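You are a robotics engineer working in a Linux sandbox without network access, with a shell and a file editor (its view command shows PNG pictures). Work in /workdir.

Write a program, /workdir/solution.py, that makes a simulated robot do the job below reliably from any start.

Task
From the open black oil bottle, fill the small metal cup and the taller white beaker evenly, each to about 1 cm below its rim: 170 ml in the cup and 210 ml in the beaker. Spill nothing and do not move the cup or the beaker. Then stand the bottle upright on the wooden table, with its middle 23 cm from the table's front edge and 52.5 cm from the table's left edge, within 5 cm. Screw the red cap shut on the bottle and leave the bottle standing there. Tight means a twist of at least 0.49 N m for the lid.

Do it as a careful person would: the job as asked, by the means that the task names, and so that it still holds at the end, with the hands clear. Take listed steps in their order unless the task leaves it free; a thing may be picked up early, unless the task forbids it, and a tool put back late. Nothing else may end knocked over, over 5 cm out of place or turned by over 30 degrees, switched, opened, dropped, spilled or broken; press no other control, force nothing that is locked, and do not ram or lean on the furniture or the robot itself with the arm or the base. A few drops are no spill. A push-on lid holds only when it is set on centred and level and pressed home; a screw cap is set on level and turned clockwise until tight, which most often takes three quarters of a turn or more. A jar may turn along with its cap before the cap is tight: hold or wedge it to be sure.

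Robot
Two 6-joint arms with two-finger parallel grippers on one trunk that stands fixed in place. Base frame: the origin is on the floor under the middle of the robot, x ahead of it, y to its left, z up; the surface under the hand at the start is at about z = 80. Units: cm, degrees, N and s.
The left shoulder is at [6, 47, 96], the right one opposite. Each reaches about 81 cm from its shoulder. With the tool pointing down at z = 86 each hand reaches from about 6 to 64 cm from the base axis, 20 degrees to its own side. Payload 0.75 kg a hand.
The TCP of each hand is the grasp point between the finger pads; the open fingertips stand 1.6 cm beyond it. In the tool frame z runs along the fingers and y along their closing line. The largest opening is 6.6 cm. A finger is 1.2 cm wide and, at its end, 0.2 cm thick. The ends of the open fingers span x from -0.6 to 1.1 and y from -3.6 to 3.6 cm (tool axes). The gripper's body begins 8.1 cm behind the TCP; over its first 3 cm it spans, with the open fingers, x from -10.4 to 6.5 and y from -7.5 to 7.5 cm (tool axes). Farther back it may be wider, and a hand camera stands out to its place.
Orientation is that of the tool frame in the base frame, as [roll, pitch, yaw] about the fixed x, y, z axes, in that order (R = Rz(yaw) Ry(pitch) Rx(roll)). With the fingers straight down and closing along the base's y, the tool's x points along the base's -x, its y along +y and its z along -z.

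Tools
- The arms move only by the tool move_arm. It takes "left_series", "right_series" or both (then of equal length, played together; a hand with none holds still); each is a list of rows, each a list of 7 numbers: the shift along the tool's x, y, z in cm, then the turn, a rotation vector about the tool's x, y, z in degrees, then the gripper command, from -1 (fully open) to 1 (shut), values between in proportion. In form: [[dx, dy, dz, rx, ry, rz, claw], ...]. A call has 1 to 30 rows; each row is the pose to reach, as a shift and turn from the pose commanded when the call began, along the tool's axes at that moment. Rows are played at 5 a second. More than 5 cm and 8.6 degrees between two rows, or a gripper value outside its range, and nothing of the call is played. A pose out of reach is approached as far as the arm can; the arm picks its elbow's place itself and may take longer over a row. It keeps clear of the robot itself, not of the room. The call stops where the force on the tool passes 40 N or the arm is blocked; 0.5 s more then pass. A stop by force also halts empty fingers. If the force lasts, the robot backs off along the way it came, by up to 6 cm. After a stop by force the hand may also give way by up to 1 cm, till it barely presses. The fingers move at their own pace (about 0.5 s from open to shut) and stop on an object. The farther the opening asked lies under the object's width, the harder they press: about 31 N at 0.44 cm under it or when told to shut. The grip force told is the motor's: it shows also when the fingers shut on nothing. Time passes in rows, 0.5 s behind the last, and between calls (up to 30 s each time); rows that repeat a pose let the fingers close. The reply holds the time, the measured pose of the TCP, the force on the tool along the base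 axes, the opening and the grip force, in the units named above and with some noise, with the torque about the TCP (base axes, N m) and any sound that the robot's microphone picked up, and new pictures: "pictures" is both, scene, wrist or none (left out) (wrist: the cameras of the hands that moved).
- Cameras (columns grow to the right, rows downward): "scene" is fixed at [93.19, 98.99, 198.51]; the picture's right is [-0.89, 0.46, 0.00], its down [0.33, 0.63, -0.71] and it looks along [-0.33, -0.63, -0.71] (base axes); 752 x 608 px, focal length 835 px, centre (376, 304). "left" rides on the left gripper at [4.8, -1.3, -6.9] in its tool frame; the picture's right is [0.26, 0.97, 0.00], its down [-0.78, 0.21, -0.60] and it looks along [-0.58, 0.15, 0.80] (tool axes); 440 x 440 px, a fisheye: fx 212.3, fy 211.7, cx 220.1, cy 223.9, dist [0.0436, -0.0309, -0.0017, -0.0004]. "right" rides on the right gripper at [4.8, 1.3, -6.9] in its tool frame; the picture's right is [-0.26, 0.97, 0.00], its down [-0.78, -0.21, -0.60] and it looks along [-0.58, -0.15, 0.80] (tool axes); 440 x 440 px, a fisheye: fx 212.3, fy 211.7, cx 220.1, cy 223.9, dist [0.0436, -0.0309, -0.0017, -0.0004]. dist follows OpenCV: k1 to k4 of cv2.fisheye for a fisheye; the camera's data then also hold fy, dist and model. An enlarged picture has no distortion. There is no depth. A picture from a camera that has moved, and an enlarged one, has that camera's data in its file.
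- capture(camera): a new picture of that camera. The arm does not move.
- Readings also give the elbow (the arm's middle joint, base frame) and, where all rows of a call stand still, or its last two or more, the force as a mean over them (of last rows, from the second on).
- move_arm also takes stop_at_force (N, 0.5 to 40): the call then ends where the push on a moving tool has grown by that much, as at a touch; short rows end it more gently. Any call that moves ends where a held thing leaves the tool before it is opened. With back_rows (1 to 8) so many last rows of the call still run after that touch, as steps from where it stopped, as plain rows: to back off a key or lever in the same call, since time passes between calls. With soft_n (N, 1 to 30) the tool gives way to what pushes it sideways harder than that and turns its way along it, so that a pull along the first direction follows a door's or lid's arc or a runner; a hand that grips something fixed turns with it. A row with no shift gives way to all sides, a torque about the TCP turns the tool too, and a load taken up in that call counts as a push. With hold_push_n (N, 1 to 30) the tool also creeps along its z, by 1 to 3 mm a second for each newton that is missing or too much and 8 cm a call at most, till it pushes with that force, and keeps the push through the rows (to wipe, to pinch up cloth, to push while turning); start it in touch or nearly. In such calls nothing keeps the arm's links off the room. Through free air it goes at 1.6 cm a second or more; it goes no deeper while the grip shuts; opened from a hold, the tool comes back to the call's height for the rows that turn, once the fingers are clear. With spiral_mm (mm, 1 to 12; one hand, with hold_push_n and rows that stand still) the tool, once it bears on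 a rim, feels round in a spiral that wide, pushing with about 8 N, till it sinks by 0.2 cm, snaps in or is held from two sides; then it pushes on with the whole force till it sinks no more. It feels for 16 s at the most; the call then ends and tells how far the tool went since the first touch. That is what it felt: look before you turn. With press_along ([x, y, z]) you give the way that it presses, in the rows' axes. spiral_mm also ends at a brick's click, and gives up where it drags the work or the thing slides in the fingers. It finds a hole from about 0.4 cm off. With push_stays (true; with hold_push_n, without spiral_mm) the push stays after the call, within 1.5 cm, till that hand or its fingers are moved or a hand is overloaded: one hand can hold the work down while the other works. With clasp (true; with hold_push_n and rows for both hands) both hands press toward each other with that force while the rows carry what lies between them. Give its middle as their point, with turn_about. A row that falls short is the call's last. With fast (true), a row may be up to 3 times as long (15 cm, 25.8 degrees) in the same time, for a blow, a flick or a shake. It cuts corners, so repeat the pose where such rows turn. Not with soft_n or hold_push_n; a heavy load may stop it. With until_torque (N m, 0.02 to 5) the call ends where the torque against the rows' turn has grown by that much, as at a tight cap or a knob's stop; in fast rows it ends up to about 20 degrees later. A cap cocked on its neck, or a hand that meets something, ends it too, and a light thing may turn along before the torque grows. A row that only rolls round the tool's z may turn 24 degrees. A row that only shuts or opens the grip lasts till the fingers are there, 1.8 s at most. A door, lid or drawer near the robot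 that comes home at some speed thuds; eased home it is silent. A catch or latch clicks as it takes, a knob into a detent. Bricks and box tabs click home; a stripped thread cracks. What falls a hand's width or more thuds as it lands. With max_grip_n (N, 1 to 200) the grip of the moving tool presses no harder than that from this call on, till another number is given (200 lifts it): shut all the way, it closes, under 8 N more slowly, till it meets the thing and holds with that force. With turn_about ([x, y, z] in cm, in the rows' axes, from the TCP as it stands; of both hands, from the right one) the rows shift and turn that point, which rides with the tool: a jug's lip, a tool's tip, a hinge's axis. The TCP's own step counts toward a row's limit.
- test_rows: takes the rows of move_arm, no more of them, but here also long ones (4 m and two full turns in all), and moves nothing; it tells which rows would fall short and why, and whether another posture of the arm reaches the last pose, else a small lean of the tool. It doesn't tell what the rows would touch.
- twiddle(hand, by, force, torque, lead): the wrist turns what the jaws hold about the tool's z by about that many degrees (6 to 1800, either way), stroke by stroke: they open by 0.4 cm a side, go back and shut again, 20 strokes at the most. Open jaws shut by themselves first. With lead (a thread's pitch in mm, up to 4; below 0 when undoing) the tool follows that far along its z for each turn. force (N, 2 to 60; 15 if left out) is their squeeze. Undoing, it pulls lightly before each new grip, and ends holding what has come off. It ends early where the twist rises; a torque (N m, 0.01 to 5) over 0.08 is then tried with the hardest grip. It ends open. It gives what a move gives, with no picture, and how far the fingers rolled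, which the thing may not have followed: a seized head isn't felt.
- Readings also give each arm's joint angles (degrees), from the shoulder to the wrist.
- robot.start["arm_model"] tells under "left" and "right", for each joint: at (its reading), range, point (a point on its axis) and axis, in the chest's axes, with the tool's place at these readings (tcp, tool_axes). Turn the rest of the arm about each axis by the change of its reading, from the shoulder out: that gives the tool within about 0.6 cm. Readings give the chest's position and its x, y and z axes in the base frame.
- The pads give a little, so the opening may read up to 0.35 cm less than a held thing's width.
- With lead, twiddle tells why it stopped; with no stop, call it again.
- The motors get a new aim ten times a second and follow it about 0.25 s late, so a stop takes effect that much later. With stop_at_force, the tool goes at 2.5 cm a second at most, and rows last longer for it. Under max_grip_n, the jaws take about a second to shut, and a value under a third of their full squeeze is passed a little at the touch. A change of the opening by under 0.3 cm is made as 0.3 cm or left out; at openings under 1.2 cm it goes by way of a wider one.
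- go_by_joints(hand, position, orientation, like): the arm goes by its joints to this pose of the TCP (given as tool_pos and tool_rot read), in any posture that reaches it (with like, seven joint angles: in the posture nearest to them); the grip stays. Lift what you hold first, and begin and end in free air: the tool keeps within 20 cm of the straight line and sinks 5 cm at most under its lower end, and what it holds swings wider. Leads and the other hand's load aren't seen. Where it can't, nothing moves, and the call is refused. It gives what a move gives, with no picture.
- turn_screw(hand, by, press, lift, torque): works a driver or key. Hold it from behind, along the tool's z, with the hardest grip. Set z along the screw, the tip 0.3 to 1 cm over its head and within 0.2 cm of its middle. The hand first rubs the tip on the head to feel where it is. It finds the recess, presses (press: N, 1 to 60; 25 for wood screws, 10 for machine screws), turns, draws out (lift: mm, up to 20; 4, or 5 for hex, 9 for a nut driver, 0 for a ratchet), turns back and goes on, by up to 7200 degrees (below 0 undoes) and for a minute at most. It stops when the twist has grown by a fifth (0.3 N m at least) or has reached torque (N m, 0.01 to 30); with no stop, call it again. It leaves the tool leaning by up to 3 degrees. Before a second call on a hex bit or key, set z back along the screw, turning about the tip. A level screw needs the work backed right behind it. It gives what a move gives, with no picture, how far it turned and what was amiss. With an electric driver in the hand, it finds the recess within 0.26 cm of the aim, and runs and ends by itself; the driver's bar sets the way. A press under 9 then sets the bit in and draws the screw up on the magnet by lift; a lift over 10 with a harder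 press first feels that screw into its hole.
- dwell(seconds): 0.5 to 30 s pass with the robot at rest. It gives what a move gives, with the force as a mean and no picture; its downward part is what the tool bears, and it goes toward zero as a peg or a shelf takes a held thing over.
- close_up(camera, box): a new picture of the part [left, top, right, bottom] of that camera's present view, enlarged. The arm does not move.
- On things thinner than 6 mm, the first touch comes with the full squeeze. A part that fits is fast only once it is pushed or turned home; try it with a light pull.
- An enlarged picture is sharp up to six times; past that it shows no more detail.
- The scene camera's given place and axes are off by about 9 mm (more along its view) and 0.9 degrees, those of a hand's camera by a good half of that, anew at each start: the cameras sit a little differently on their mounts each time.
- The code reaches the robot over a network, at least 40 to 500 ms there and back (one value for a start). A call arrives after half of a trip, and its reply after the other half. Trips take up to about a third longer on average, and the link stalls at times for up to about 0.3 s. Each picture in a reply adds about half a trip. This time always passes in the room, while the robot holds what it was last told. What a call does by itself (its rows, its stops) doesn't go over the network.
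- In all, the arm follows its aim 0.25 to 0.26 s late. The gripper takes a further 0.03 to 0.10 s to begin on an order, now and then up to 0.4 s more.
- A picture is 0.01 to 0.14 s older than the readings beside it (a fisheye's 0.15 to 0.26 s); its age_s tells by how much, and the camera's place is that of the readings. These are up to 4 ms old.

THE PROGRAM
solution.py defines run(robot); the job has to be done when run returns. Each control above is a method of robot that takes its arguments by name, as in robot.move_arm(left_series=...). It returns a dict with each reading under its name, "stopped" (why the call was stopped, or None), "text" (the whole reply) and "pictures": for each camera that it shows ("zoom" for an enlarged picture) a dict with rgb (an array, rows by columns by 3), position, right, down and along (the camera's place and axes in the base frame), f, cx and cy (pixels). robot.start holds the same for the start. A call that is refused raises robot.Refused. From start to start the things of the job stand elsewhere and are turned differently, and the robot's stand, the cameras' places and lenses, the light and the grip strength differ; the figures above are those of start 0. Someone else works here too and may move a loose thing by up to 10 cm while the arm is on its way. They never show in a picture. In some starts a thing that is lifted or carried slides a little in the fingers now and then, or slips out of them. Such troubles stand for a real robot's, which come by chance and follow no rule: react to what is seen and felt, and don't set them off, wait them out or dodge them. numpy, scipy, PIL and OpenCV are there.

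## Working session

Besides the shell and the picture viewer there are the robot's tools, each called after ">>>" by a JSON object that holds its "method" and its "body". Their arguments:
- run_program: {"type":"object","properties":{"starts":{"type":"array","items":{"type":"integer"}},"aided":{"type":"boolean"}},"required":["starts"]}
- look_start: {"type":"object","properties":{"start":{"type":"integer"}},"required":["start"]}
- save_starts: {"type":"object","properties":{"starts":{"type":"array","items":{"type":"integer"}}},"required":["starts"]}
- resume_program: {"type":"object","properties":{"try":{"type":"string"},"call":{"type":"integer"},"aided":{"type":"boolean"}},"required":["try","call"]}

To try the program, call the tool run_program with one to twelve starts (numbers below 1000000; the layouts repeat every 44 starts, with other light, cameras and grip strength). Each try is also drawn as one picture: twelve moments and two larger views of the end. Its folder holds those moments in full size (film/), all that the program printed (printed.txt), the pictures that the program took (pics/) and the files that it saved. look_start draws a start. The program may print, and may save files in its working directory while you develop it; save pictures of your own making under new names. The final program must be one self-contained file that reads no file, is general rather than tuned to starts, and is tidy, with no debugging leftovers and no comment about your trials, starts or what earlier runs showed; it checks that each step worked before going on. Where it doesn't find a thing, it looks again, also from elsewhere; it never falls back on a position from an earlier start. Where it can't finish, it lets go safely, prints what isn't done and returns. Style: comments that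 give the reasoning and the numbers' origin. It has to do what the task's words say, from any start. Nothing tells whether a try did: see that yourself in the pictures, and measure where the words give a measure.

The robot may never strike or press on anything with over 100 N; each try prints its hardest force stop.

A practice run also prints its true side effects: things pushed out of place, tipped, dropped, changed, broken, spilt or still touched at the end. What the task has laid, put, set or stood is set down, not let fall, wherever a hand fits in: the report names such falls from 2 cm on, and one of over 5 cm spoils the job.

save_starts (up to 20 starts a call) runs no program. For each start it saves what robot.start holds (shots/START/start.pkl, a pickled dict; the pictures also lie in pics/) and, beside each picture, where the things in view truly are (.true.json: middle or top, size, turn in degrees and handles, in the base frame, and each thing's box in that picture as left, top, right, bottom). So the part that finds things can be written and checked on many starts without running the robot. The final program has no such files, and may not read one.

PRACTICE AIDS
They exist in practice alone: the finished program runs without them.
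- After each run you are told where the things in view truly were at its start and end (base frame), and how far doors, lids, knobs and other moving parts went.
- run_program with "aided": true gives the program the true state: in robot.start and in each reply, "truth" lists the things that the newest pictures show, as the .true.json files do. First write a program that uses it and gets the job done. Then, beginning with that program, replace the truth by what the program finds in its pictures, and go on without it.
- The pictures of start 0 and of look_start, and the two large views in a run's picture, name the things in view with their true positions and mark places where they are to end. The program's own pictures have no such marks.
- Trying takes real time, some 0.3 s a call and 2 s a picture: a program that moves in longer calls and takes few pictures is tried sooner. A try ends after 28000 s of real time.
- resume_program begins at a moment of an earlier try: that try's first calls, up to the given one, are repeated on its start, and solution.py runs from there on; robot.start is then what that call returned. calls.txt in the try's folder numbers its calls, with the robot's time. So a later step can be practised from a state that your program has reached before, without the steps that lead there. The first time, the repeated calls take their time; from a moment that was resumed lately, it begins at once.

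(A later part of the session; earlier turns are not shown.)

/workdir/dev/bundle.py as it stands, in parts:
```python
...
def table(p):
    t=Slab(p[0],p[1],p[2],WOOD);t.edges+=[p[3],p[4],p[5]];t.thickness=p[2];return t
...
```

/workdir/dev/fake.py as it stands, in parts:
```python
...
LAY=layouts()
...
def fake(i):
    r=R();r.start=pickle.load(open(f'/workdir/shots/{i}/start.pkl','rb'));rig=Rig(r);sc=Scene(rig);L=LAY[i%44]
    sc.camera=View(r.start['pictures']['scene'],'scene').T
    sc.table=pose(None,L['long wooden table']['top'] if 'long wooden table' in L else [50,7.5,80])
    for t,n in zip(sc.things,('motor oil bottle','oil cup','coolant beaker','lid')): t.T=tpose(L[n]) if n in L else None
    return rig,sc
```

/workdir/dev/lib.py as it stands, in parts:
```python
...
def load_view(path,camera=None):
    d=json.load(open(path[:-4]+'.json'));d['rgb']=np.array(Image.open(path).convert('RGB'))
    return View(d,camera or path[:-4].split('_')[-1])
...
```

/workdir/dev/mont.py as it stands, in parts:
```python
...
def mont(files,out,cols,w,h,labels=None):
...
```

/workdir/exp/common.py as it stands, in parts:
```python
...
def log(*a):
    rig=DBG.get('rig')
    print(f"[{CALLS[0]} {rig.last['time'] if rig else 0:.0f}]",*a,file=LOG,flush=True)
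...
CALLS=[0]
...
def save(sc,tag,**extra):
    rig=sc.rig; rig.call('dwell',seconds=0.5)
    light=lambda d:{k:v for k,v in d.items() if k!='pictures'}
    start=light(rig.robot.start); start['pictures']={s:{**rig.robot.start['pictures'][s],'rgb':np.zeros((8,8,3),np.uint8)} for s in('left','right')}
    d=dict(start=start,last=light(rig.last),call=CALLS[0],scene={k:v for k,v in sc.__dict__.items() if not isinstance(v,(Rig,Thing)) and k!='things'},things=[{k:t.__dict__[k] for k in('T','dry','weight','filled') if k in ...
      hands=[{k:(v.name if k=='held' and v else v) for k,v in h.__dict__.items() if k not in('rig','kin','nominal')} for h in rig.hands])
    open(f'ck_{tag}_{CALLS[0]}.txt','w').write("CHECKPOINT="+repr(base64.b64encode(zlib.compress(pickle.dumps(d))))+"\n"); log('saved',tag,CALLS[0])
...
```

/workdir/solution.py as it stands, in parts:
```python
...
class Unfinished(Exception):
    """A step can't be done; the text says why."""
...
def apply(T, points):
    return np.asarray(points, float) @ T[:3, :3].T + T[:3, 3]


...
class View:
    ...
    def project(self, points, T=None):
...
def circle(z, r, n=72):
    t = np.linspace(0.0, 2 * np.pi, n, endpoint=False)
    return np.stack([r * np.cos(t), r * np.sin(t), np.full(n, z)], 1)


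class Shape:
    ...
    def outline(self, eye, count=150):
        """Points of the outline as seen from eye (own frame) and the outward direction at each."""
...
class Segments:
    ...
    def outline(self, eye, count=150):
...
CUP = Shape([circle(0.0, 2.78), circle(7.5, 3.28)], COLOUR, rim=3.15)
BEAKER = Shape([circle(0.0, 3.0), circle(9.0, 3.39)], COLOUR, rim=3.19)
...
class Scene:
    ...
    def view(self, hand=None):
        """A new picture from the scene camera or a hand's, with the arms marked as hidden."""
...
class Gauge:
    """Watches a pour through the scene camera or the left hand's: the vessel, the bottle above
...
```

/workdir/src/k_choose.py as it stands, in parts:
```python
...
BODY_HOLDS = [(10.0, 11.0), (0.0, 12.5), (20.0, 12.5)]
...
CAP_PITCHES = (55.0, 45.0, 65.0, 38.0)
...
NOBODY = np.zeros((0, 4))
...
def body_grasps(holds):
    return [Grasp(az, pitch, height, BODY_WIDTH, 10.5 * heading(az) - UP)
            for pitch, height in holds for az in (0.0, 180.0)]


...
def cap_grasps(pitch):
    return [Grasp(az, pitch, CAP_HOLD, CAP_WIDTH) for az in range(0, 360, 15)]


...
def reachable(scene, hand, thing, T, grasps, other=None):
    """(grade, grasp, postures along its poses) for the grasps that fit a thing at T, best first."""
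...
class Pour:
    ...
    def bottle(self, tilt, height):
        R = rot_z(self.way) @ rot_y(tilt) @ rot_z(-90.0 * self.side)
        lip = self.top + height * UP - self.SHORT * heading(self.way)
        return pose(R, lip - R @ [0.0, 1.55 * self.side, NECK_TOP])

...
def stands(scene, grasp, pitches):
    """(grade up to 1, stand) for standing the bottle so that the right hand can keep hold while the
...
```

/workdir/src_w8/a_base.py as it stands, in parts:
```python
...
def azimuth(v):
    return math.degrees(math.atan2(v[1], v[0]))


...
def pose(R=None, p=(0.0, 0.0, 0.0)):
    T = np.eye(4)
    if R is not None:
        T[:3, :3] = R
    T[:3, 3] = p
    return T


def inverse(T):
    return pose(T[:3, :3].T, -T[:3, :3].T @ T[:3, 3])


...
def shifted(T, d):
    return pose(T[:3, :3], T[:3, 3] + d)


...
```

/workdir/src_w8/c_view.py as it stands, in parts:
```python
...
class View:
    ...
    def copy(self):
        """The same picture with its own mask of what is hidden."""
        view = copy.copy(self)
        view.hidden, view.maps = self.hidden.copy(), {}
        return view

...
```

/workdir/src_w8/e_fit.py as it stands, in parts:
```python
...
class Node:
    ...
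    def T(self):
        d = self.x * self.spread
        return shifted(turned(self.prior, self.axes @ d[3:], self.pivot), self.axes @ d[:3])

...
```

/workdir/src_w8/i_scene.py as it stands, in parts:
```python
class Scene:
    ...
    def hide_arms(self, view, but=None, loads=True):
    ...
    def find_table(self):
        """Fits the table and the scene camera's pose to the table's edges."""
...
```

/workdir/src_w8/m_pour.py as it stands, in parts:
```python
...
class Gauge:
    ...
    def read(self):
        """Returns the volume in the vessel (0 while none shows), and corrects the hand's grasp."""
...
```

View /workdir/runs/054_start247825/film.png

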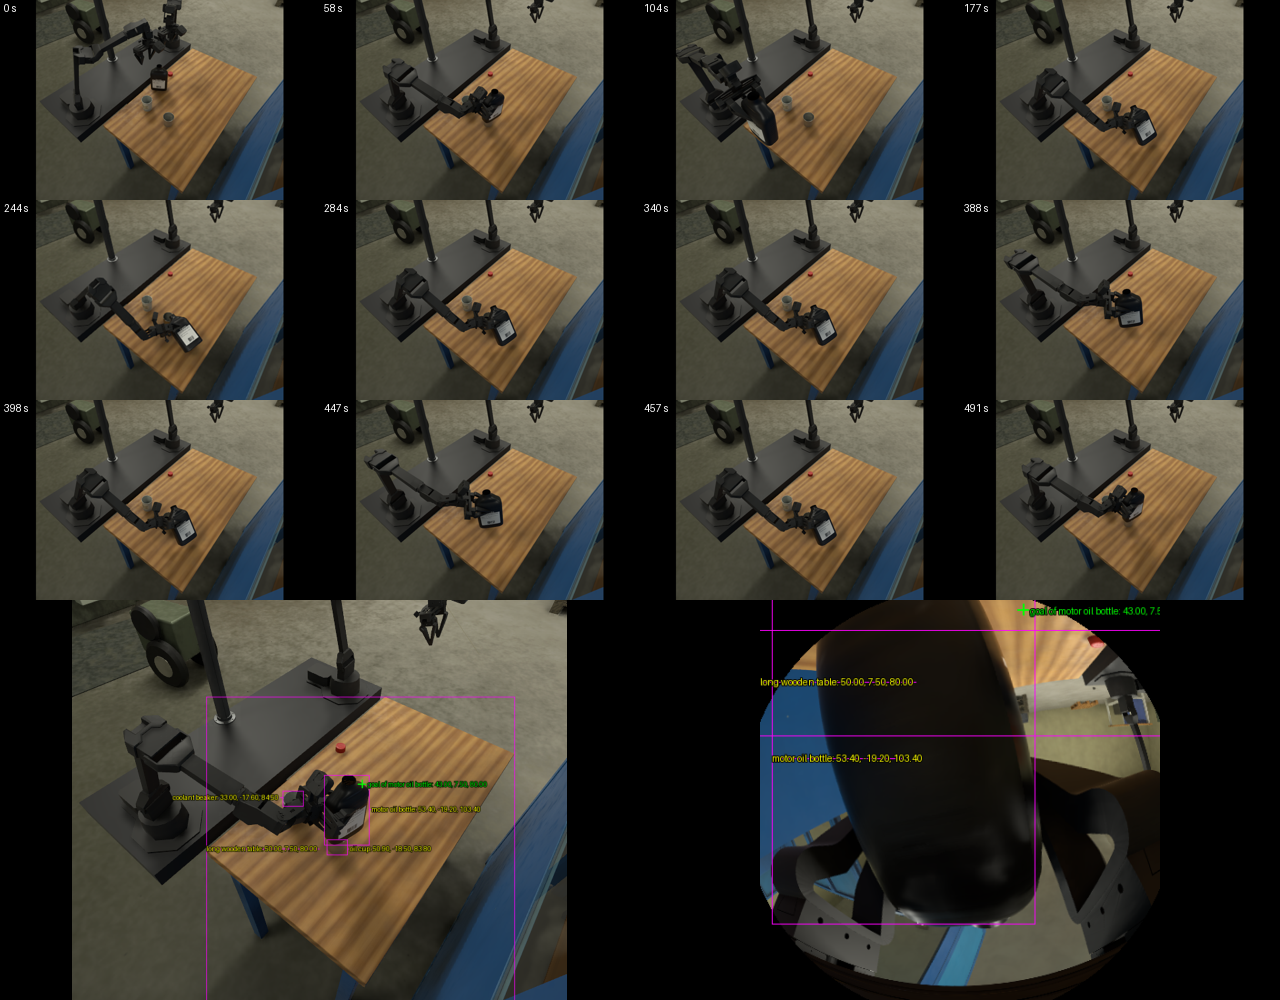

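View /workdir/runs/054_start729440/film.png

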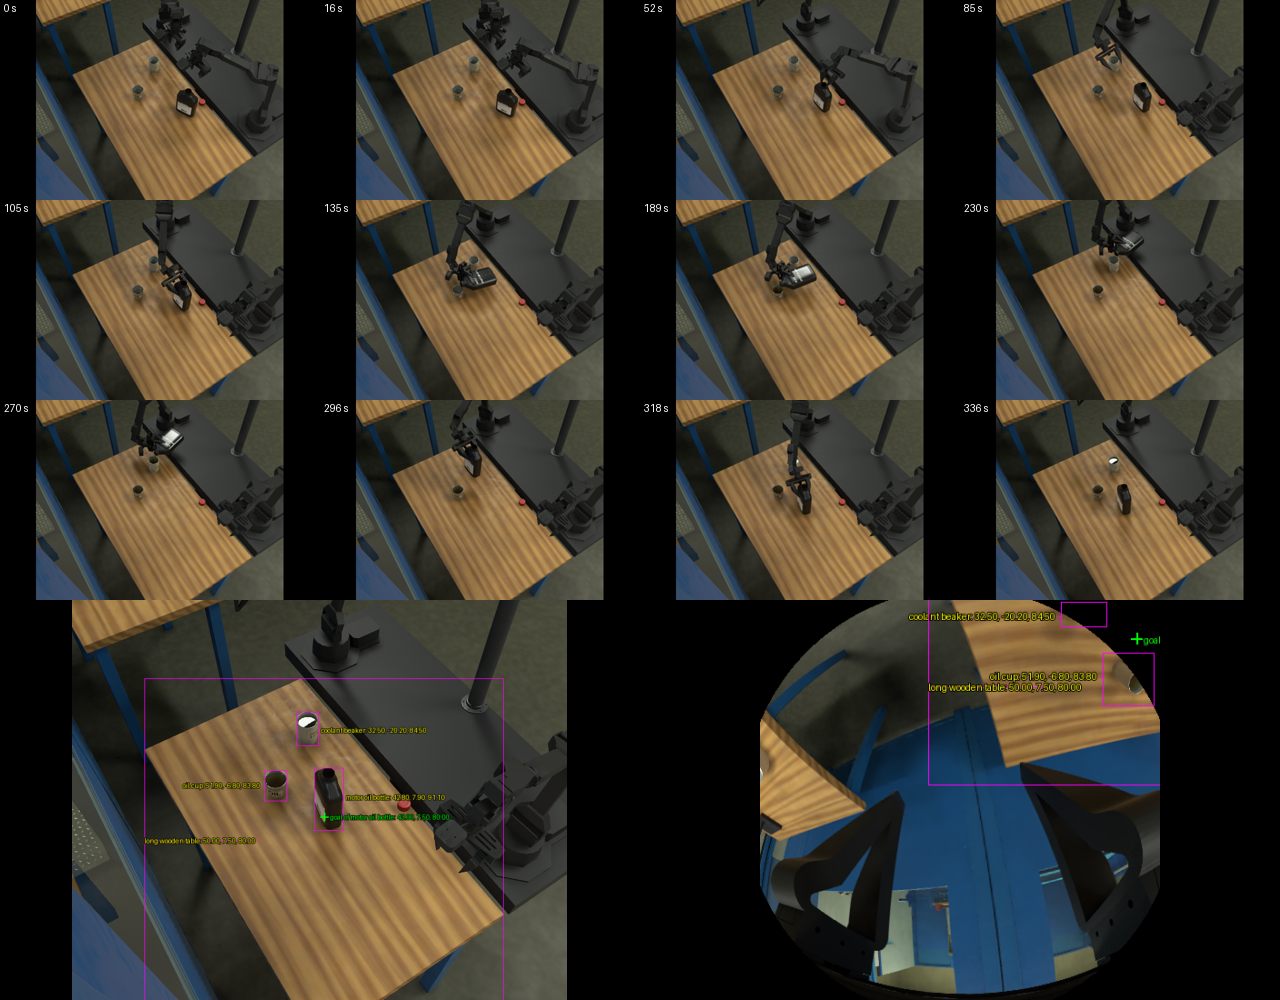

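```bash
cd /workdir; awk '{printf "%s:%s:%s ", $1,int($2),substr($4,1,4)}' runs/054_start247825/calls.txt | cut -c1-2400; echo; ls runs/054_start247825/pics | grep png | tr '\n' ' ' | sed 's/.png//g'; echo; awk '{printf "%s:%s:%s ", $1,int($2),substr($4,1,4)}' runs/054_start729440/calls.txt | cut -c2300-; echo;  ls runs/054_start729440/pics | grep png | tail -30 | tr '\n' ' ' | sed 's/.png//g'; cat dev/fake.py; cat dev/ck.py; cat src/z_run.py | tail -40
```

```text
1:0:go_b 2:0:capt 3:2:go_b 4:2:capt 5:2:capt 6:3:capt 7:4:clos 8:5:clos 9:5:clos 10:6:clos 11:6:capt 12:7:capt 13:9:capt 14:10:capt 15:21:move 16:21:capt 17:26:move 18:26:capt 19:29:move 20:30:capt 21:32:move 22:32:capt 23:32:capt 24:33:capt 25:36:move 26:36:capt 27:40:move 28:42:move 29:44:move 30:44:capt 31:48:move 32:49:go_b 33:50:go_b 34:52:move 35:52:capt 36:55:move 37:55:capt 38:57:move 39:58:capt 40:58:capt 41:64:move 42:64:capt 43:64:capt 44:64:clos 45:69:move 46:71:move 47:71:clos 48:73:move 49:73:clos 50:75:move 51:75:clos 52:76:move 53:76:clos 54:78:move 55:78:clos 56:80:move 57:83:dwel 58:90:move 59:92:move 60:92:capt 61:92:clos 62:97:move 63:100:move 64:103:move 65:103:capt 66:104:clos 67:111:move 68:112:go_b 69:116:move 70:116:capt 71:119:move 72:119:capt 73:119:capt 74:125:move 75:125:capt 76:125:capt 77:125:clos 78:130:move 79:132:move 80:132:clos 81:134:move 82:137:dwel 83:144:move 84:145:move 85:145:capt 86:146:clos 87:152:move 88:155:move 89:158:move 90:158:capt 91:159:clos 92:162:move 93:163:go_b 94:167:move 95:167:capt 96:170:move 97:170:capt 98:171:capt 99:177:move 100:177:capt 101:177:capt 102:177:clos 103:181:move 104:184:move 105:184:clos 106:185:move 107:186:clos 108:187:move 109:187:clos 110:189:move 111:189:clos 112:191:move 113:194:dwel 114:201:move 115:203:move 116:203:capt 117:203:clos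 118:208:move 119:210:go_b 120:212:move 121:213:capt 122:213:clos 123:216:move 124:217:go_b 125:221:move 126:221:capt 127:224:move 128:224:capt 129:225:capt 130:231:move 131:231:capt 132:231:capt 133:231:clos 134:236:move 135:238:move 136:238:clos 137:240:move 138:240:clos 139:241:move 140:241:clos 141:243:move 142:247:dwel 143:253:move 144:255:move 145:255:capt 146:256:clos 147:256:clos 148:261:move 149:262:go_b 150:265:move 151:265:capt 152:266:clos 153:269:move 154:270:go_b 155:274:move 156:274:capt 157:277:move 158:277:capt 159:278:capt 160:284:move 161:284:capt 162:284:capt 163:284:clos 164:288:move 165:291:move 166:291:clos 167:292:move 168:293:clos 169:294:move 170:295:clos 171:296:move 172:296:clos 173:298:move 174:298:clos 175:300:move 176:303:dwel 177:310:move 178:312:move 179:312:capt 180:312:clos 181:317:move 182:318:go_b 183:321:move 184:321:capt 185:322:clos 186:325:move 187:326:go_b 188:330:move 189:330:capt 190:333:move 191:333:capt 192:333:capt 193:339:move 194:339:capt 195:340:capt 196:340:clos 197:344:move 198:347:move 199:347:c

000_left 000_right 000_scene 002_right 004_left 005_scene 006_scene 007_zoom 008_zoom 009_zoom 010_zoom 011_right 012_left 013_scene 014_scene 017_scene 019_scene 021_scene 023_scene 024_right 025_right 027_scene 032_scene 038_scene 040_scene 042_scene 043_scene 046_scene 047_scene 048_zoom 052_zoom 054_zoom 056_zoom 059_zoom 061_zoom 068_scene 069_zoom 076_scene 077_zoom 082_scene 084_scene 085_scene 087_scene 088_scene 089_zoom 093_zoom 099_scene 100_zoom 106_scene 107_zoom 111_scene 113_scene 114_scene 116_scene 117_scene 118_zoom 121_zoom 123_zoom 126_zoom 128_zoom 134_scene 135_zoom 139_scene 140_zoom 144_scene 146_scene 147_scene 149_scene 150_scene 151_zoom 154_zoom 156_zoom 158_zoom 164_scene 165_zoom 166_zoom 170_scene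 171_zoom 175_scene 177_scene 178_scene 180_scene 181_scene 182_zoom 185_zoom 187_zoom 189_zoom 191_zoom 193_zoom 199_scene 200_zoom 204_scene 205_zoom 209_scene 211_scene 212_scene 214_scene 215_scene 216_zoom 219_zoom 221_zoom 223_zoom 225_zoom 227_zoom 233_scene 234_zoom 239_scene 240_zoom 244_scene 246_scene 247_scene 249_scene 250_scene 251_zoom 254_zoom 256_zoom 258_zoom 260_zoom 262_zoom 264_zoom 266_zoom 272_scene 273_zoom 277_scene 278_zoom 282_scene 284_scene 285_scene 287_scene 288_scene 289_zoom 292_zoom 294_zoom 296_zoom 298_zoom 300_zoom 302_zoom 304_zoom 306_zoom 312_scene 313_zoom 
los 192:256:move 193:256:clos 194:258:move 195:258:clos 196:260:move 197:260:clos 198:262:move 199:262:clos 200:264:move 201:264:clos 202:266:move 203:266:clos 204:268:move 205:268:clos 206:270:move 207:270:clos 208:272:move 209:272:clos 210:273:move 211:274:clos 212:275:move 213:276:clos 214:277:move 215:277:clos 216:280:move 217:283:dwel 218:283:clos 219:290:move 220:293:move 221:293:capt 222:296:move 223:296:capt 224:299:move 225:299:capt 226:301:move 227:302:capt 228:302:capt 229:302:clos 230:306:move 231:308:move 232:310:move 233:311:move 234:313:move 235:315:move 236:317:move 237:318:move 238:319:move 239:320:move 240:321:move 241:326:move 242:332:move 243:335:move 244:335:capt 245:335:capt 

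195_zoom 197_zoom 200_zoom 202_zoom 204_zoom 206_zoom 208_zoom 210_zoom 212_zoom 215_zoom 217_zoom 219_zoom 221_zoom 223_zoom 225_zoom 227_zoom 229_zoom 232_zoom 234_zoom 236_zoom 238_zoom 241_zoom 245_scene 247_scene 249_scene 251_scene 252_scene 253_zoom 269_scene 270_scene exec(open('/workdir/dev/lib.py').read())
def layouts():
    L={}
    for i in list(range(48))+[88,89]:
        for c in ['left','right','scene']:
            for t in json.load(open(f'/workdir/shots/{i}/pics/000_{c}.true.json'))['things']: L.setdefault(i%44,{})[t['name']]=t
    return L
LAY=layouts()
class R: pass
def put(h,q):
    full=np.zeros(7);full[JOINTS]=q;T=h.kin.chain(q)[2]
    h.rig.last.update({h.side+'_joint angles':full,h.side+'_tool_pos':T[:3,3],h.side+'_tool_rot':Rotation.from_matrix(T[:3,:3]).as_euler('xyz',degrees=True)})
def fake(i):
    r=R();r.start=pickle.load(open(f'/workdir/shots/{i}/start.pkl','rb'));rig=Rig(r);sc=Scene(rig);L=LAY[i%44]
    sc.camera=View(r.start['pictures']['scene'],'scene').T
    sc.table=pose(None,L['long wooden table']['top'] if 'long wooden table' in L else [50,7.5,80])
    for t,n in zip(sc.things,('motor oil bottle','oil cup','coolant beaker','lid')): t.T=tpose(L[n]) if n in L else None
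    return rig,sc
exec(open('/workdir/dev/fake.py').read())
import warnings,base64,zlib;warnings.simplefilter('ignore')
DBG={}
def load_ck(path):
    exec(open(path).read(),globals())
    d=pickle.loads(zlib.decompress(base64.b64decode(CHECKPOINT)))
    class Old: start=d['start']
    rig=Rig(Old); rig.last=d['last']; sc=Scene(rig); sc.__dict__.update(d['scene'])
    for t,T in zip(sc.things,d['things']): t.__dict__.update(T)
    for h,s in zip(rig.hands,d['hands']):
        h.__dict__.update(s); h.kin=h.nominal.moved(h.errors[:6],h.errors[6:]); h.held=getattr(sc,s['held']) if s['held'] else None
    return rig,sc
    found = [f"the {vessel.name} holds about {vessel.filled:.0f} ml instead of {vessel.wanted:.0f}"
             for vessel in (scene.cup, scene.beaker) if abs(vessel.filled - vessel.wanted) > 15.0]
    if scene.bottle not in scene.standing() or np.linalg.norm(scene.bottle.place - scene.goal) > 5.0:
        found.append("the bottle is not seen standing at its place")
    if not scene.capped:
        found.append("the cap is not seen on the bottle")
    return found


def run(robot):
    scene, undone = Scene(Rig(robot)), []
    dbg_begin(scene)  #DBG
    try:
        survey(scene)
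        report(scene)  #DBG
        attempt(locate, scene, [scene.cup, scene.beaker])
        first, second = pouring_order(scene)
        attempt(fill, scene, first, [second])
        save(scene, 'first')  #DBG
        attempt(fill, scene, second, [])
        save(scene, 'second')  #DBG
        attempt(stand_bottle, scene)
        save(scene, 'stood')  #DBG
        attempt(close_bottle, scene)
    except (Unfinished, robot.Refused) as why:
        undone.append(f"{why}; the job ended there")
        log('UNFINISHED', why)  #DBG
    if scene.table is not None:
        for hand in (scene.rig.left, scene.rig.right):      # the right one steadies the bottle to the last
            try:
                attempt(free_hand, scene, hand)
            except (Unfinished, robot.Refused) as why:
                undone.append(f"the {hand.side} hand is not clear: {why}")
        undone += faults(scene)
        measure(scene)  #DBG
    for fault in undone:
        print(f"Not done: {fault}.")
    if not undone:
        print("Cup and beaker are filled, and the bottle stands at its place with the cap tight.")
    log('END', undone)  #DBG
```

```bash
cd /workdir && python3 - <<'EOF'
import sys,glob
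sys.path.insert(0,'/workdir/dev')
from mont import mont
d='runs/054_start247825/pics/'
L=['048_zoom','052_zoom','056_zoom','061_zoom','069_zoom','093_zoom','128_zoom','158_zoom','306_zoom']
mont([d+x+'.png' for x in L],'dev/m.png',3,500,404,L)
EOF
cat runs/054_start247825/pics/000_scene.json; cat src/m_pour.py | sed -n 1,140p; ls dev exp
```

```text
{"position": [82.12, -66.81, 173.25], "right": [0.7862, 0.618, 0.0], "down": [0.4817, -0.6128, -0.6265], "along": [-0.3872, 0.4925, -0.7794], "f": 523.0, "cx": 376.0, "cy": 304.0, "age_s": 0.042}# ---------------------------------------------------------------------------------------------
# Pouring
# ---------------------------------------------------------------------------------------------

def far_wall(view, vessel):
    """The inner wall that faces the camera, unrolled: the rows' heights from the rim down, the
    colours, and which of them are in view."""
    eye, height = view.T[:3, 3] - vessel.place, vessel.shape.height
    z = np.arange(height - 0.2, 0.6, -0.03)
    around = np.array([heading(azimuth(-eye) + a) for a in range(-72, 73, 3)])
    points = vessel.radius(z)[:, None, None] * around + z[:, None, None] * UP
    at_rim = points + (eye - points) * ((height - z) / (eye[2] - z))[:, None, None]
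    uv = view.project(points + vessel.place)
    seen = view.usable(uv) & (np.linalg.norm(at_rim[..., :2], axis=2) < vessel.wide - 0.15)
    return z, sample(cv2.GaussianBlur(view.pixels, (0, 0), 0.8), uv), seen


def blueness(colours):
    return (colours[..., 2] + 2) / (colours[..., :2].mean(2) + 2)


def oil_level(z, colours, seen, dry):
    """The height of the oil on an unrolled wall, or 0 while none shows. dry is the dry wall's share
    of blue. At the oil's edge the brightness drops by 5 % or more from row to row, elsewhere on the
    wall by 2 % at most; and below the edge the oil takes out the blue, except where it mirrors a lamp."""
    wet = (blueness(colours) < 0.85 * dry) & seen
    drop = -ndimage.gaussian_filter1d(np.log(colours.mean(2) + 2), 2.0, axis=0, order=1, mode="nearest")
    whole = ndimage.minimum_filter1d(seen, 7, axis=0, mode="nearest")
    step = np.array([np.median(row[ok]) if ok.sum() > 4 else 0.0 for row, ok in zip(drop, whole)])
    for i in np.flatnonzero((step > 0.028) & (step == ndimage.maximum_filter1d(step, 15))):
        if wet[i:i + 50].sum() > 0.25 * seen[i:i + 50].sum():
            DBG['step'] = step[i], step[:max(1, i - 12)].max(), wet[i:i + 50].sum() / seen[i:i + 50].sum()  #DBG
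            return z[i]
    DBG['step'] = 0, step.max(), 0  #DBG
    # Without a clear edge, the level is what parts the wall best into dry above and wet below.
    below = np.cumsum((2 * wet.sum(1) - seen.sum(1))[::-1])[::-1]
    return z[below.argmax()] if below.max() > 100 else 0.0


class Gauge:
    """Watches a pour through the scene camera or the left hand's: the vessel, the bottle above
    it and the level, all in one enlarged picture."""

    def __init__(self, scene, vessel, hand):
        self.scene, self.vessel = scene, vessel
        self.whole = scene.view(hand)
        self.turn = 1.0 if hand else 0.15   # how far the camera may point otherwise than thought

    def read(self):
        """Returns the volume in the vessel (0 while none shows), and corrects the hand's grasp."""
        scene, vessel, hand = self.scene, self.vessel, self.scene.rig.right
        check_hold(hand)
        bottle = hand.pose @ hand.grasp
        shoulder = apply(bottle, box_ring(14.0, 5.8, 2.75, 1.9, 2))
        view = scene.rig.zoom(self.whole, np.concatenate([vessel.corners(), shoulder]), 0.05)
        scene.hide_arms(view, vessel.top, loads=False)
        bare = view.copy()
        scene.hide_things(view, vessel, vessel.T)
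        hide_shape(view, BOTTLE, bottle, 5)
        # The camera is turned to fit the vessel, so that bottle and vessel are right to each other.
        camera = Node(view.T, (0, 0, 0) + (self.turn,) * 3)
        sight = Sight(view, camera, vessel.shape, Node(vessel.T), 0.03)
        search([sight], [camera], 2, (9, 5, 5, 3, 3, 2), 300)
        refine([sight], [camera])
        if sight.match < 0.45 or sight.shown < 0.25:
            vessel.T = None
            raise Setback(f"the {vessel.name} is not to be seen under the bottle")
        bare.T = view.T
        scene.track(hand, bare, 0.7)
        hide_shape(view, BOTTLE, hand.pose @ hand.grasp, 4)
        z, colours, seen = far_wall(view, vessel)
        dump('wall', vessel.name, view.camera, z, colours, seen)  #DBG
        if seen[(z > z[0] - 2.0) & (z < z[0] - 0.5)].sum(1).min() < 7:
            raise Setback(f"the inside of the {vessel.name} is hidden")
        dry = vessel.dry.setdefault(view.camera, np.median(blueness(colours)[:20][seen[:20]]))
        level = oil_level(z, colours, seen, dry)
        DBG['g'] = f'v {sight.match:.2f} {sight.shown:.2f} b {DBG.get("track")} depth {vessel.shape.height - level:.2f}'  #DBG
        return vessel.volume(level) if level else 0.0


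def tilt_of(hand):
    return angle_between((hand.pose @ hand.grasp)[:3, 2], UP)


def tilt_to(hand, pour, end, spin):
    """Turns the bottle about its lip to a tilt. Returns why the arm stopped, or None."""
    start = tilt_of(hand)
    tilts = np.linspace(start, end, 2 + int(abs(end - start) / 2.5))[1:]
    bottles = [pour.bottle(t, np.interp(t, Pour.TILTS, pour.heights)) for t in tilts]
    path = hand.kin.follow(hand.joints, [B @ inverse(hand.grasp) for B in bottles])
    return hand.drive(path or [pour.posture(t) for t in tilts], spin=spin)


def approach(scene, vessel):
    """Brings the upright bottle over a vessel. Returns the pour and the gauge that watches it."""
    rig = scene.rig
    # A pour that the scene camera can watch saves bringing the left hand, and is worth 0.5 more.
    options = sorted(pours(scene, vessel, rig.right.grasp), key=lambda o: -o[0] - 0.5 * (o[2] >= 0.45))
    log('pours', vessel.name, [(round(g, 2), p.way, p.side, round(s, 2), round(p.heights[17], 1), round(p.strain, 2)) for g, p, s in options[:4]])  #DBG
    space = Space(scene, rig.right, BODY_WIDTH, (scene.bottle, rig.right.grasp))
    for grade, pour, seen in options[:10]:
        if seen >= 0.45:
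            plain = [p for g, p, s in options if s >= 0.45 and grade - 0.3 < g <= grade][:6]
            park(scene, rig.left)
            return plain[travel(scene, rig.right, [p.path[0] for p in plain])], Gauge(scene, vessel, None)
        swept = np.concatenate([space.balls(q) for q in pour.path[::3]])
        posts = []
        for ease, q in lookouts(scene, rig.left, vessel.top, swept):
            shown = pour.seen_from(apply(rig.left.kin.chain(q)[2], rig.left.mount[:3, 3]), space)
            if shown >= 0.45:
                posts.append((ease + 2.0 * shown, q))
        log('posts', [round(p[0], 2) for p in posts])  #DBG
        if posts:
            park(scene, rig.left)
            travel(scene, rig.right, [pour.path[0]])
            travel(scene, rig.left, [q for _, q in sorted(posts, key=lambda p: -p[0])[:4]])
            scene.fix(rig.left)
            return pour, Gauge(scene, vessel, rig.left)
    if not options:
        raise Unfinished(f"there is no way to pour into the {vessel.name}")
    # The arm is slimmer than its balls, so the scene camera may yet see enough; the gauge tells.
    pour = max(options, key=lambda o: o[2] + 0.2 * o[0])[1]
    park(scene, rig.left)
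    travel(scene, rig.right, [pour.path[0]])
    return pour, Gauge(scene, vessel, None)


# Measured by pouring with a steady tilt: each degree brings some 38 ml more above the lip, and
# E ml above the lip run out at E * E / 770 ml/s.
ML_PER_DEGREE, OUTFLOW = 38.0, 770.0


def run_in(scene, gauge, volume):
    """Yields the tilts to go to, from one at which nothing flows, until the volume is about to be in."""
    history, tilt = [], scene.dry_tilt
    while tilt < Pour.TILTS[-1]:
        yield tilt
        now = gauge.read()
        history.append((scene.rig.last["time"], now))
        shown = [h for h in history[-3:] if h[1] > 0]
dev:
beaker.pkl
bottle.pkl
bundle.py
camerr.py
ck.py
cols.py
cup.pkl
ed.py
ends_053.png
fake.py
fing.py
fitfinger.py
fitshape.py
fittable.py
hidden.pkl
hidden.py
hidden2.py
lag.py
last.py
lay.py
levels.py
levels_053.png
lib.py
lid.pkl
lint.py
m.png
mont.py
pics.py
plat.py
probe.py
prof.py
t_cap.py
t_cap2.py
t_ck.py
t_dbg.py
t_fall.py
t_find.py
t_flip.py
t_force.py
t_hand.py
t_level.py
t_lift.py
t_lost.py
t_park.py
t_plan.py
t_posts.py
t_pour.py
t_range.py
t_red.py
t_seen.py
t_stand.py
t_step.py
t_stroke.py
t_wrist.py
truth_053.txt
walls.py

exp:
common.py
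e1.py
e10.py
e11.py
e12.py
e13.py
e2.py
e3.py
e30.py
e31.py
e32.py
e33.py
e34.py
e35.py
e4.py
e5.py
e6.py
e60.py
e7.py
e70.py
e71.py
e72.py
e73.py
e8.py
e8b.py
e9.py
lib7.py
trouble.py
w.py
```

View /workdir/dev/m.png

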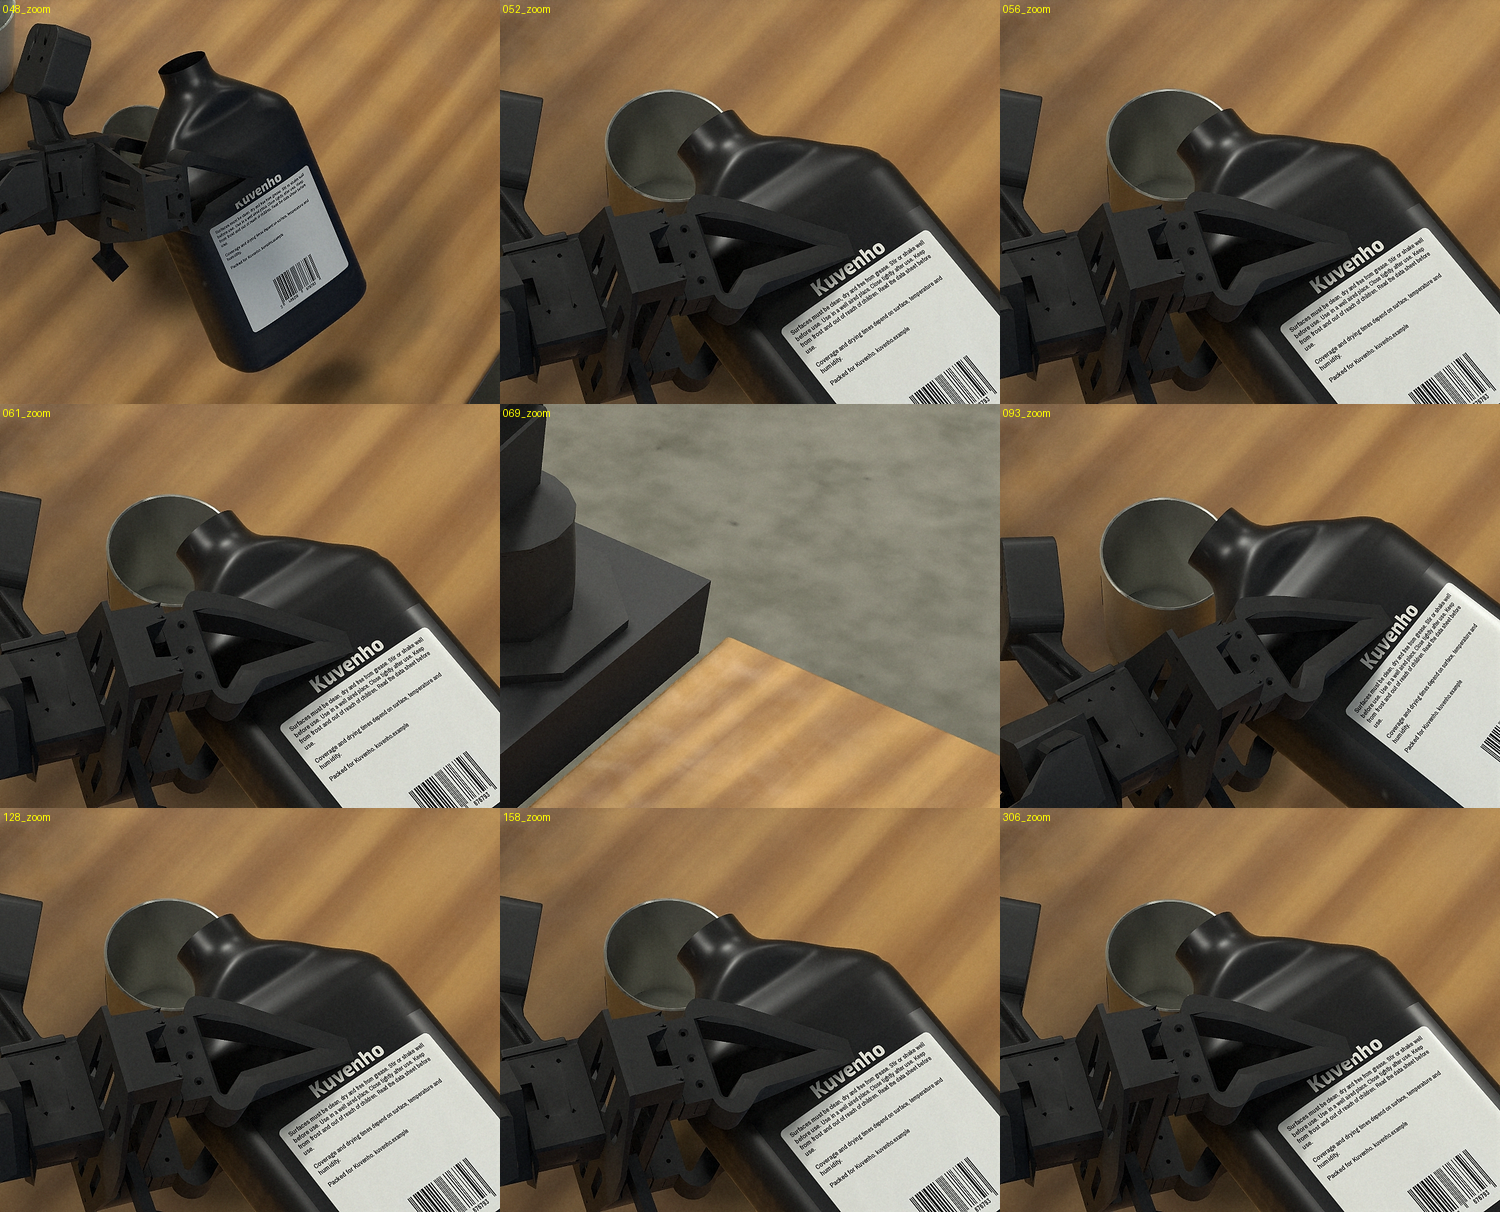

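>>> {"method": "save_starts", "body": {"starts": [247825,729440]}}

```text
shots/247825: start.pkl, pics/000_scene.true.json, pics/000_right.true.json, pics/000_left.true.json
shots/729440: start.pkl, pics/000_scene.true.json, pics/000_right.true.json, pics/000_left.true.json
```

```bash
cd /workdir && cat dev/t_cap.py | head -40; cat dev/t_seen.py | head -40; cat > dev/t_b.py <<'EOF'
exec(open('/workdir/dev/ck.py').read())
i=729440
rig,sc=fake(i)
print(rig.left.kin.shoulder, [t.place for t in sc.things])
v=load_view('/workdir/runs/054_start729440/pics/005_scene.png')
sc.view=lambda hand=None:(sc.hide_arms(v),v)[1]
T0=sc.table.copy()
print(sc.find_table(), sc.table[:3,3]-T0[:3,3]); off=sc.table[:3,3]-T0[:3,3]
sc.table=T0
sc.bottle.T=pose(None,[60,-30,80])
c0=sc.cap.T.copy()
for dx in (1,0,-0.5,-1,-1.5,-2):
    sc.cap.T=shifted(c0,[dx,0,0])
    w={p:reachable(sc,rig.left,sc.cap,sc.cap.T,cap_grasps(p),NOBODY) for p in CAP_PITCHES+(75.,)}
    print(dx,{p:[(round(g,2),round(azimuth(gr.tool[:3,2]))) for g,gr,_ in x[:3]] for p,x in w.items()})
for hold in BODY_HOLDS:
    g=inverse(body_grasps([hold])[0].tool)
    for p in CAP_PITCHES+(75.,): print(hold,p,[round(e,2) for e,s in stands(sc,g,[p])[:2]])
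EOF
python3 dev/t_b.py
```

```text
exec(open('/workdir/dev/ck.py').read())
import os
ims=[];labs=[]
for d in sys.argv[1:]:
    rig,sc=load_ck(glob.glob(d+'/ck_stood*')[0]); hand=rig.left
    zs=sorted(glob.glob(d+'/pics/*_zoom.png'))
    zs=[z for z in zs if np.linalg.norm(np.array(json.load(open(z[:-3]+'json'))['position'])[2]-112)<12 and int(os.path.basename(z)[:3])>0]
    z=zs[-1]
    v=load_view(z,'left'); n=int(os.path.basename(z)[:3])
    whole=load_view(z.replace(f'{n:03d}_zoom',f'{n-1:03d}_left'),'left')
    tool=whole.given@inverse(hand.mount)   # any frame will do
    v.T=v.given
    hide_fingers(v,tool,3.8)
    node = Node(tool @ hand.taken, (0.7, 0.05, 0.7, 0, 5.0, 0), apply(inverse(hand.taken), PADS), tool[:3, :3])
    im=bright(v); draw(im,v,CAP,node.T,(0,255,255),1)
    s=Sight(v,Node(v.T),CAP,node,0.03); refine([s],[node]); refine([s],[node])
    draw(im,v,CAP,node.T,(0,255,0),1)
    p,e,nn,_=find_edges(v,CAP,node.T,8)
    for u in e[np.isfinite(e[:,0])]: cv2.circle(im,tuple(np.int32(u)),1,(255,255,0),-1)
    ims.append(im);labs.append(f'{d[-9:]} {s.match:.2f} {(node.x*node.spread)[[0,2,4]].round(1)}')
mont(ims,'m.png',3,520,520,labs)
exec(open('/workdir/dev/fake.py').read())
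import warnings;warnings.simplefilter('ignore')
PARK=np.array([-10,-35,115,0,90,0.])
CAMS=[np.array(pickle.load(open(f'/workdir/shots/{i}/start.pkl','rb'))['pictures']['scene']['position']) for i in range(48)]
for i in eval(sys.argv[1]):
    rig,sc=fake(i);t0=time.time();put(rig.left,PARK)
    for h in BODY_HOLDS[:2]:
        g=inverse(body_grasps([h])[0].tool)
        space = Space(sc, rig.right, BODY_WIDTH, (sc.bottle, g))
        o=pours(sc,sc.cup,g,210)
        o=sorted([(gr-min(s,0.7),p) for gr,p,s in o],key=lambda x:-x[0])
        print(i,h,[(round(gr,2),p.way,p.side,round(p.heights[17],1),round(p.strain,2),round(min(map(rig.right.kin.margin,p.path)))) for gr,p in o])
        best=np.array([max(p.seen_from(c,space) for gr,p in o if gr>o[0][0]-0.5) for c in CAMS])
        k=np.argsort(best)[:9]; print('   ',[(round(best[j],2),CAMS[j].round().astype(int).tolist()) for j in k])
        for gr,p in o[:3]:
            swept = np.concatenate([space.balls(q) for q in p.path[::3]])
            print('    post', max([p.seen_from((rig.left.kin.chain(q)[2] @ rig.left.mount)[:3, 3], space) for ease,q in lookouts(sc,rig.left,sc.cup.top,swept)]+[-1]))
[ 6.   46.99 96.  ] [array([33.6, 17.2, 80. ]), array([51.9, -6.8, 80. ]), array([ 32.5, -20.2,  80. ]), array([22.1, 18. , 80. ])]
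True [-1.93  0.15  0.  ]
1 {55.0: [(0.9, 90), (np.float64(0.77), 75), (np.float64(0.77), 105)], 45.0: [(0.9, 90), (np.float64(0.77), 75), (np.float64(0.76), 105)], 65.0: [(0.9, 90), (np.float64(0.78), 75), (np.float64(0.77), 105)], 38.0: [(0.9, 90), (np.float64(0.76), 105), (np.float64(0.72), 75)], 75.0: [(0.9, 90), (np.float64(0.76), 105), (np.float64(0.75), 75)]}
0 {55.0: [(np.float64(0.74), 90), (np.float64(0.65), 90), (np.float64(0.49), 75)], 45.0: [(np.float64(0.74), 90), (np.float64(0.48), 75), (np.float64(0.48), 105)], 65.0: [(np.float64(0.75), 90), (np.float64(0.49), 75), (np.float64(0.49), 105)], 38.0: [(np.float64(0.73), 90), (np.float64(0.48), 75), (np.float64(0.47), 105)], 75.0: [(np.float64(0.75), 90), (np.float64(0.47), 105), (np.float64(0.47), 75)]}
-0.5 {55.0: [(np.float64(0.6), 90), (np.float64(0.51), 90), (np.float64(0.34), 75)], 45.0: [(np.float64(0.6), 90), (np.float64(0.36), 90), (np.float64(0.34), 75)], 65.0: [(np.float64(0.6), 90), (np.float64(0.48), 90), (np.float64(0.35), 75)], 38.0: [(np.float64(0.59), 90), (np.float64(0.33), 75), (np.float64(0.33), 105)], 75.0: [(np.float64(0.61), 90), (np.float64(0.33), 105), (np.float64(0.33), 75)]}
-1 {55.0: [(np.float64(0.46), 90), (np.float64(0.36), 90)], 45.0: [(np.float64(0.45), 90), (np.float64(0.36), 90)], 65.0: [(np.float64(0.46), 90), (np.float64(0.37), 90)], 38.0: [(np.float64(0.45), 90), (np.float64(0.1), 90)], 75.0: [(np.float64(0.46), 90), (np.float64(0.2), 90)]}
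-1.5 {55.0: [(np.float64(0.31), 90), (np.float64(0.22), 90)], 45.0: [(np.float64(0.31), 90), (np.float64(0.21), 90)], 65.0: [(np.float64(0.32), 90), (np.float64(0.23), 90)], 38.0: [(np.float64(0.31), 90), (np.float64(0.13), 90)], 75.0: [(np.float64(0.32), 90), (np.float64(0.21), 90)]}
-2 {55.0: [], 45.0: [], 65.0: [], 38.0: [], 75.0: []}
(10.0, 11.0) 55.0 [1.0]
(10.0, 11.0) 45.0 [1.0, 0.88]
(10.0, 11.0) 65.0 [1.0]
(10.0, 11.0) 38.0 [1.0, 0.88]
(10.0, 11.0) 75.0 [1.0]
(0.0, 12.5) 55.0 [1.0]
(0.0, 12.5) 45.0 [1.0]
(0.0, 12.5) 65.0 [1.0]
(0.0, 12.5) 38.0 [1.0]
(0.0, 12.5) 75.0 [1.0]
(20.0, 12.5) 55.0 [1.0]
(20.0, 12.5) 45.0 [1.0]
(20.0, 12.5) 65.0 [1.0]
(20.0, 12.5) 38.0 [1.0]
(20.0, 12.5) 75.0 [1.0]
```

```bash
cd /workdir && python3 - <<'EOF'
exec(open('/workdir/dev/fake.py').read())
import collections
print(collections.Counter(tuple(L['long wooden table']['top'][:1]) for L in LAY.values() if 'long wooden table' in L), len(LAY))
print(sorted((round(L['lid']['centre'][0]-L['long wooden table']['top'][0]+30,1),k) for k,L in LAY.items() if 'lid' in L and 'long wooden table' in L)[:10])
EOF
cat dev/ed.py; grep -n "PLATFORM" src/*.py
cat > exp/e80.py <<'EOF'
_read=Gauge.read
FAILS=[0]
_refine=refine
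LAST={}
def refine(sights,nodes,*a):
    r=_refine(sights,nodes,*a)
    if sights[0].shape in (CUP,BEAKER) and len(sights)==1: LAST['s']=sights[0]
    return r
def read(self):
    T=self.vessel.T
    try: return _read(self)
    except Setback:
        FAILS[0]+=1; raise
    finally:
        s=LAST['s']; log('GAUGE',round(s.match,2),round(s.shown,2),(s.camera.x*s.camera.spread)[3:].round(2),T[:2,3].round(2))
        im=s.view.rgb.copy(); im[s.view.hidden>0]=(im[s.view.hidden>0]*0.6+np.array([0,0,90])).astype(np.uint8)
        p,_=s.shape.outline(apply(inverse(T),s.view.T[:3,3]),150)
        for u in s.view.project(apply(T,p)): cv2.circle(im,tuple(np.int32(u)),1,(0,255,0),-1)
        cv2.imwrite(f'g_{CALLS[0]}.png',im[...,::-1])
Gauge.read=read
_fill=fill
def fill(*a):
    if FAILS[0]>=2: save(a[0],'x'); raise Unfinished('stop')
    return _fill(*a)
EOF
./build.sh exp/common.py src/z_run.py exp/e80.py; tail -3 solution.py
```

```text
Counter({(50.0,): 36, (55.0,): 7}) 44
[(2.1, 8), (2.8, 35), (3.2, 29), (3.3, 0), (3.7, 16), (3.8, 9), (3.8, 38), (4.1, 10), (4.9, 14), (5.0, 22)]
def sub(path, old, new, count=1):
    path='/workdir/src/'+path
    s=open(path).read()
    assert s.count(old)>=1, (path, old[:60])
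    if count==1: assert s.count(old)==1, (path, old[:60], s.count(old))
    open(path,'w').write(s.replace(old,new))
def span(path, first, until, new):
    path='/workdir/src/'+path
    s=open(path).read()
    a=s.index(first); b=s.index(until,a) if until else len(s)
    open(path,'w').write(s[:a]+new+s[b:])
src/j_plan.py:5:PLATFORM_X, PLATFORM_Z = 18.5, 83.8     # front edge and top of the robot's own platform
src/j_plan.py:48:             np.hypot(np.maximum(p[:, 0] - PLATFORM_X, 0), np.maximum(p[:, 2] - PLATFORM_Z, 0))]
2744 solution.py
def fill(*a):
    if FAILS[0]>=2: save(a[0],'x'); raise Unfinished('stop')
    return _fill(*a)
```

>>> {"method": "run_program", "body": {"starts": [247825], "aided": true}}

```text
start 247825: the program crashed; ended at 146 s after 91 calls; force stops 0; side effects: oil bottle is still touched; picture: runs/056_start247825/film.png
truly, at the start (base frame, cm): motor oil bottle middle [27.7, 1.3, 91.1], turned -148.0 degrees; oil cup middle [50.9, -18.5, 83.8], turned 81.0 degrees; coolant beaker middle [33.0, -17.6, 84.5], turned -174.0 degrees; long wooden table top [50.0, 7.5, 80.0], turned 90.0 degrees; lid middle [25.6, 18.0, 81.1], turned 90.0 degrees
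truly, at the end (base frame, cm): motor oil bottle middle [53.2, -19.0, 103.2], turned -105.0 degrees; oil cup middle [50.9, -18.5, 83.8], turned 81.0 degrees; coolant beaker middle [33.0, -17.6, 84.5], turned -174.0 degrees; long wooden table top [50.0, 7.5, 80.0], turned 90.0 degrees
Traceback (most recent call last):
  File "solution.py", line 2715, in run
    measure(scene)  #DBG
    ~~~~~~~^^^^^^^
  File "solution.py", line 2654, in measure
    view=sc.close_view(sc.view(),v,v.T)
  File "solution.py", line 1225, in close_view
    near = self.rig.zoom(view, thing.corners(T), margin)
                               ~~~~~~~~~~~~~^^^
  File "solution.py", line 1077, in corners
    return apply(self.T if T is None else T, np.concatenate(rings if self.round else rings[2::3]))
  File "solution.py", line 94, in apply
    return np.asarray(points, float) @ T[:3, :3].T + T[:3, 3]
                                       ~^^^^^^^^
TypeError: 'NoneType' object is not subscriptable
```

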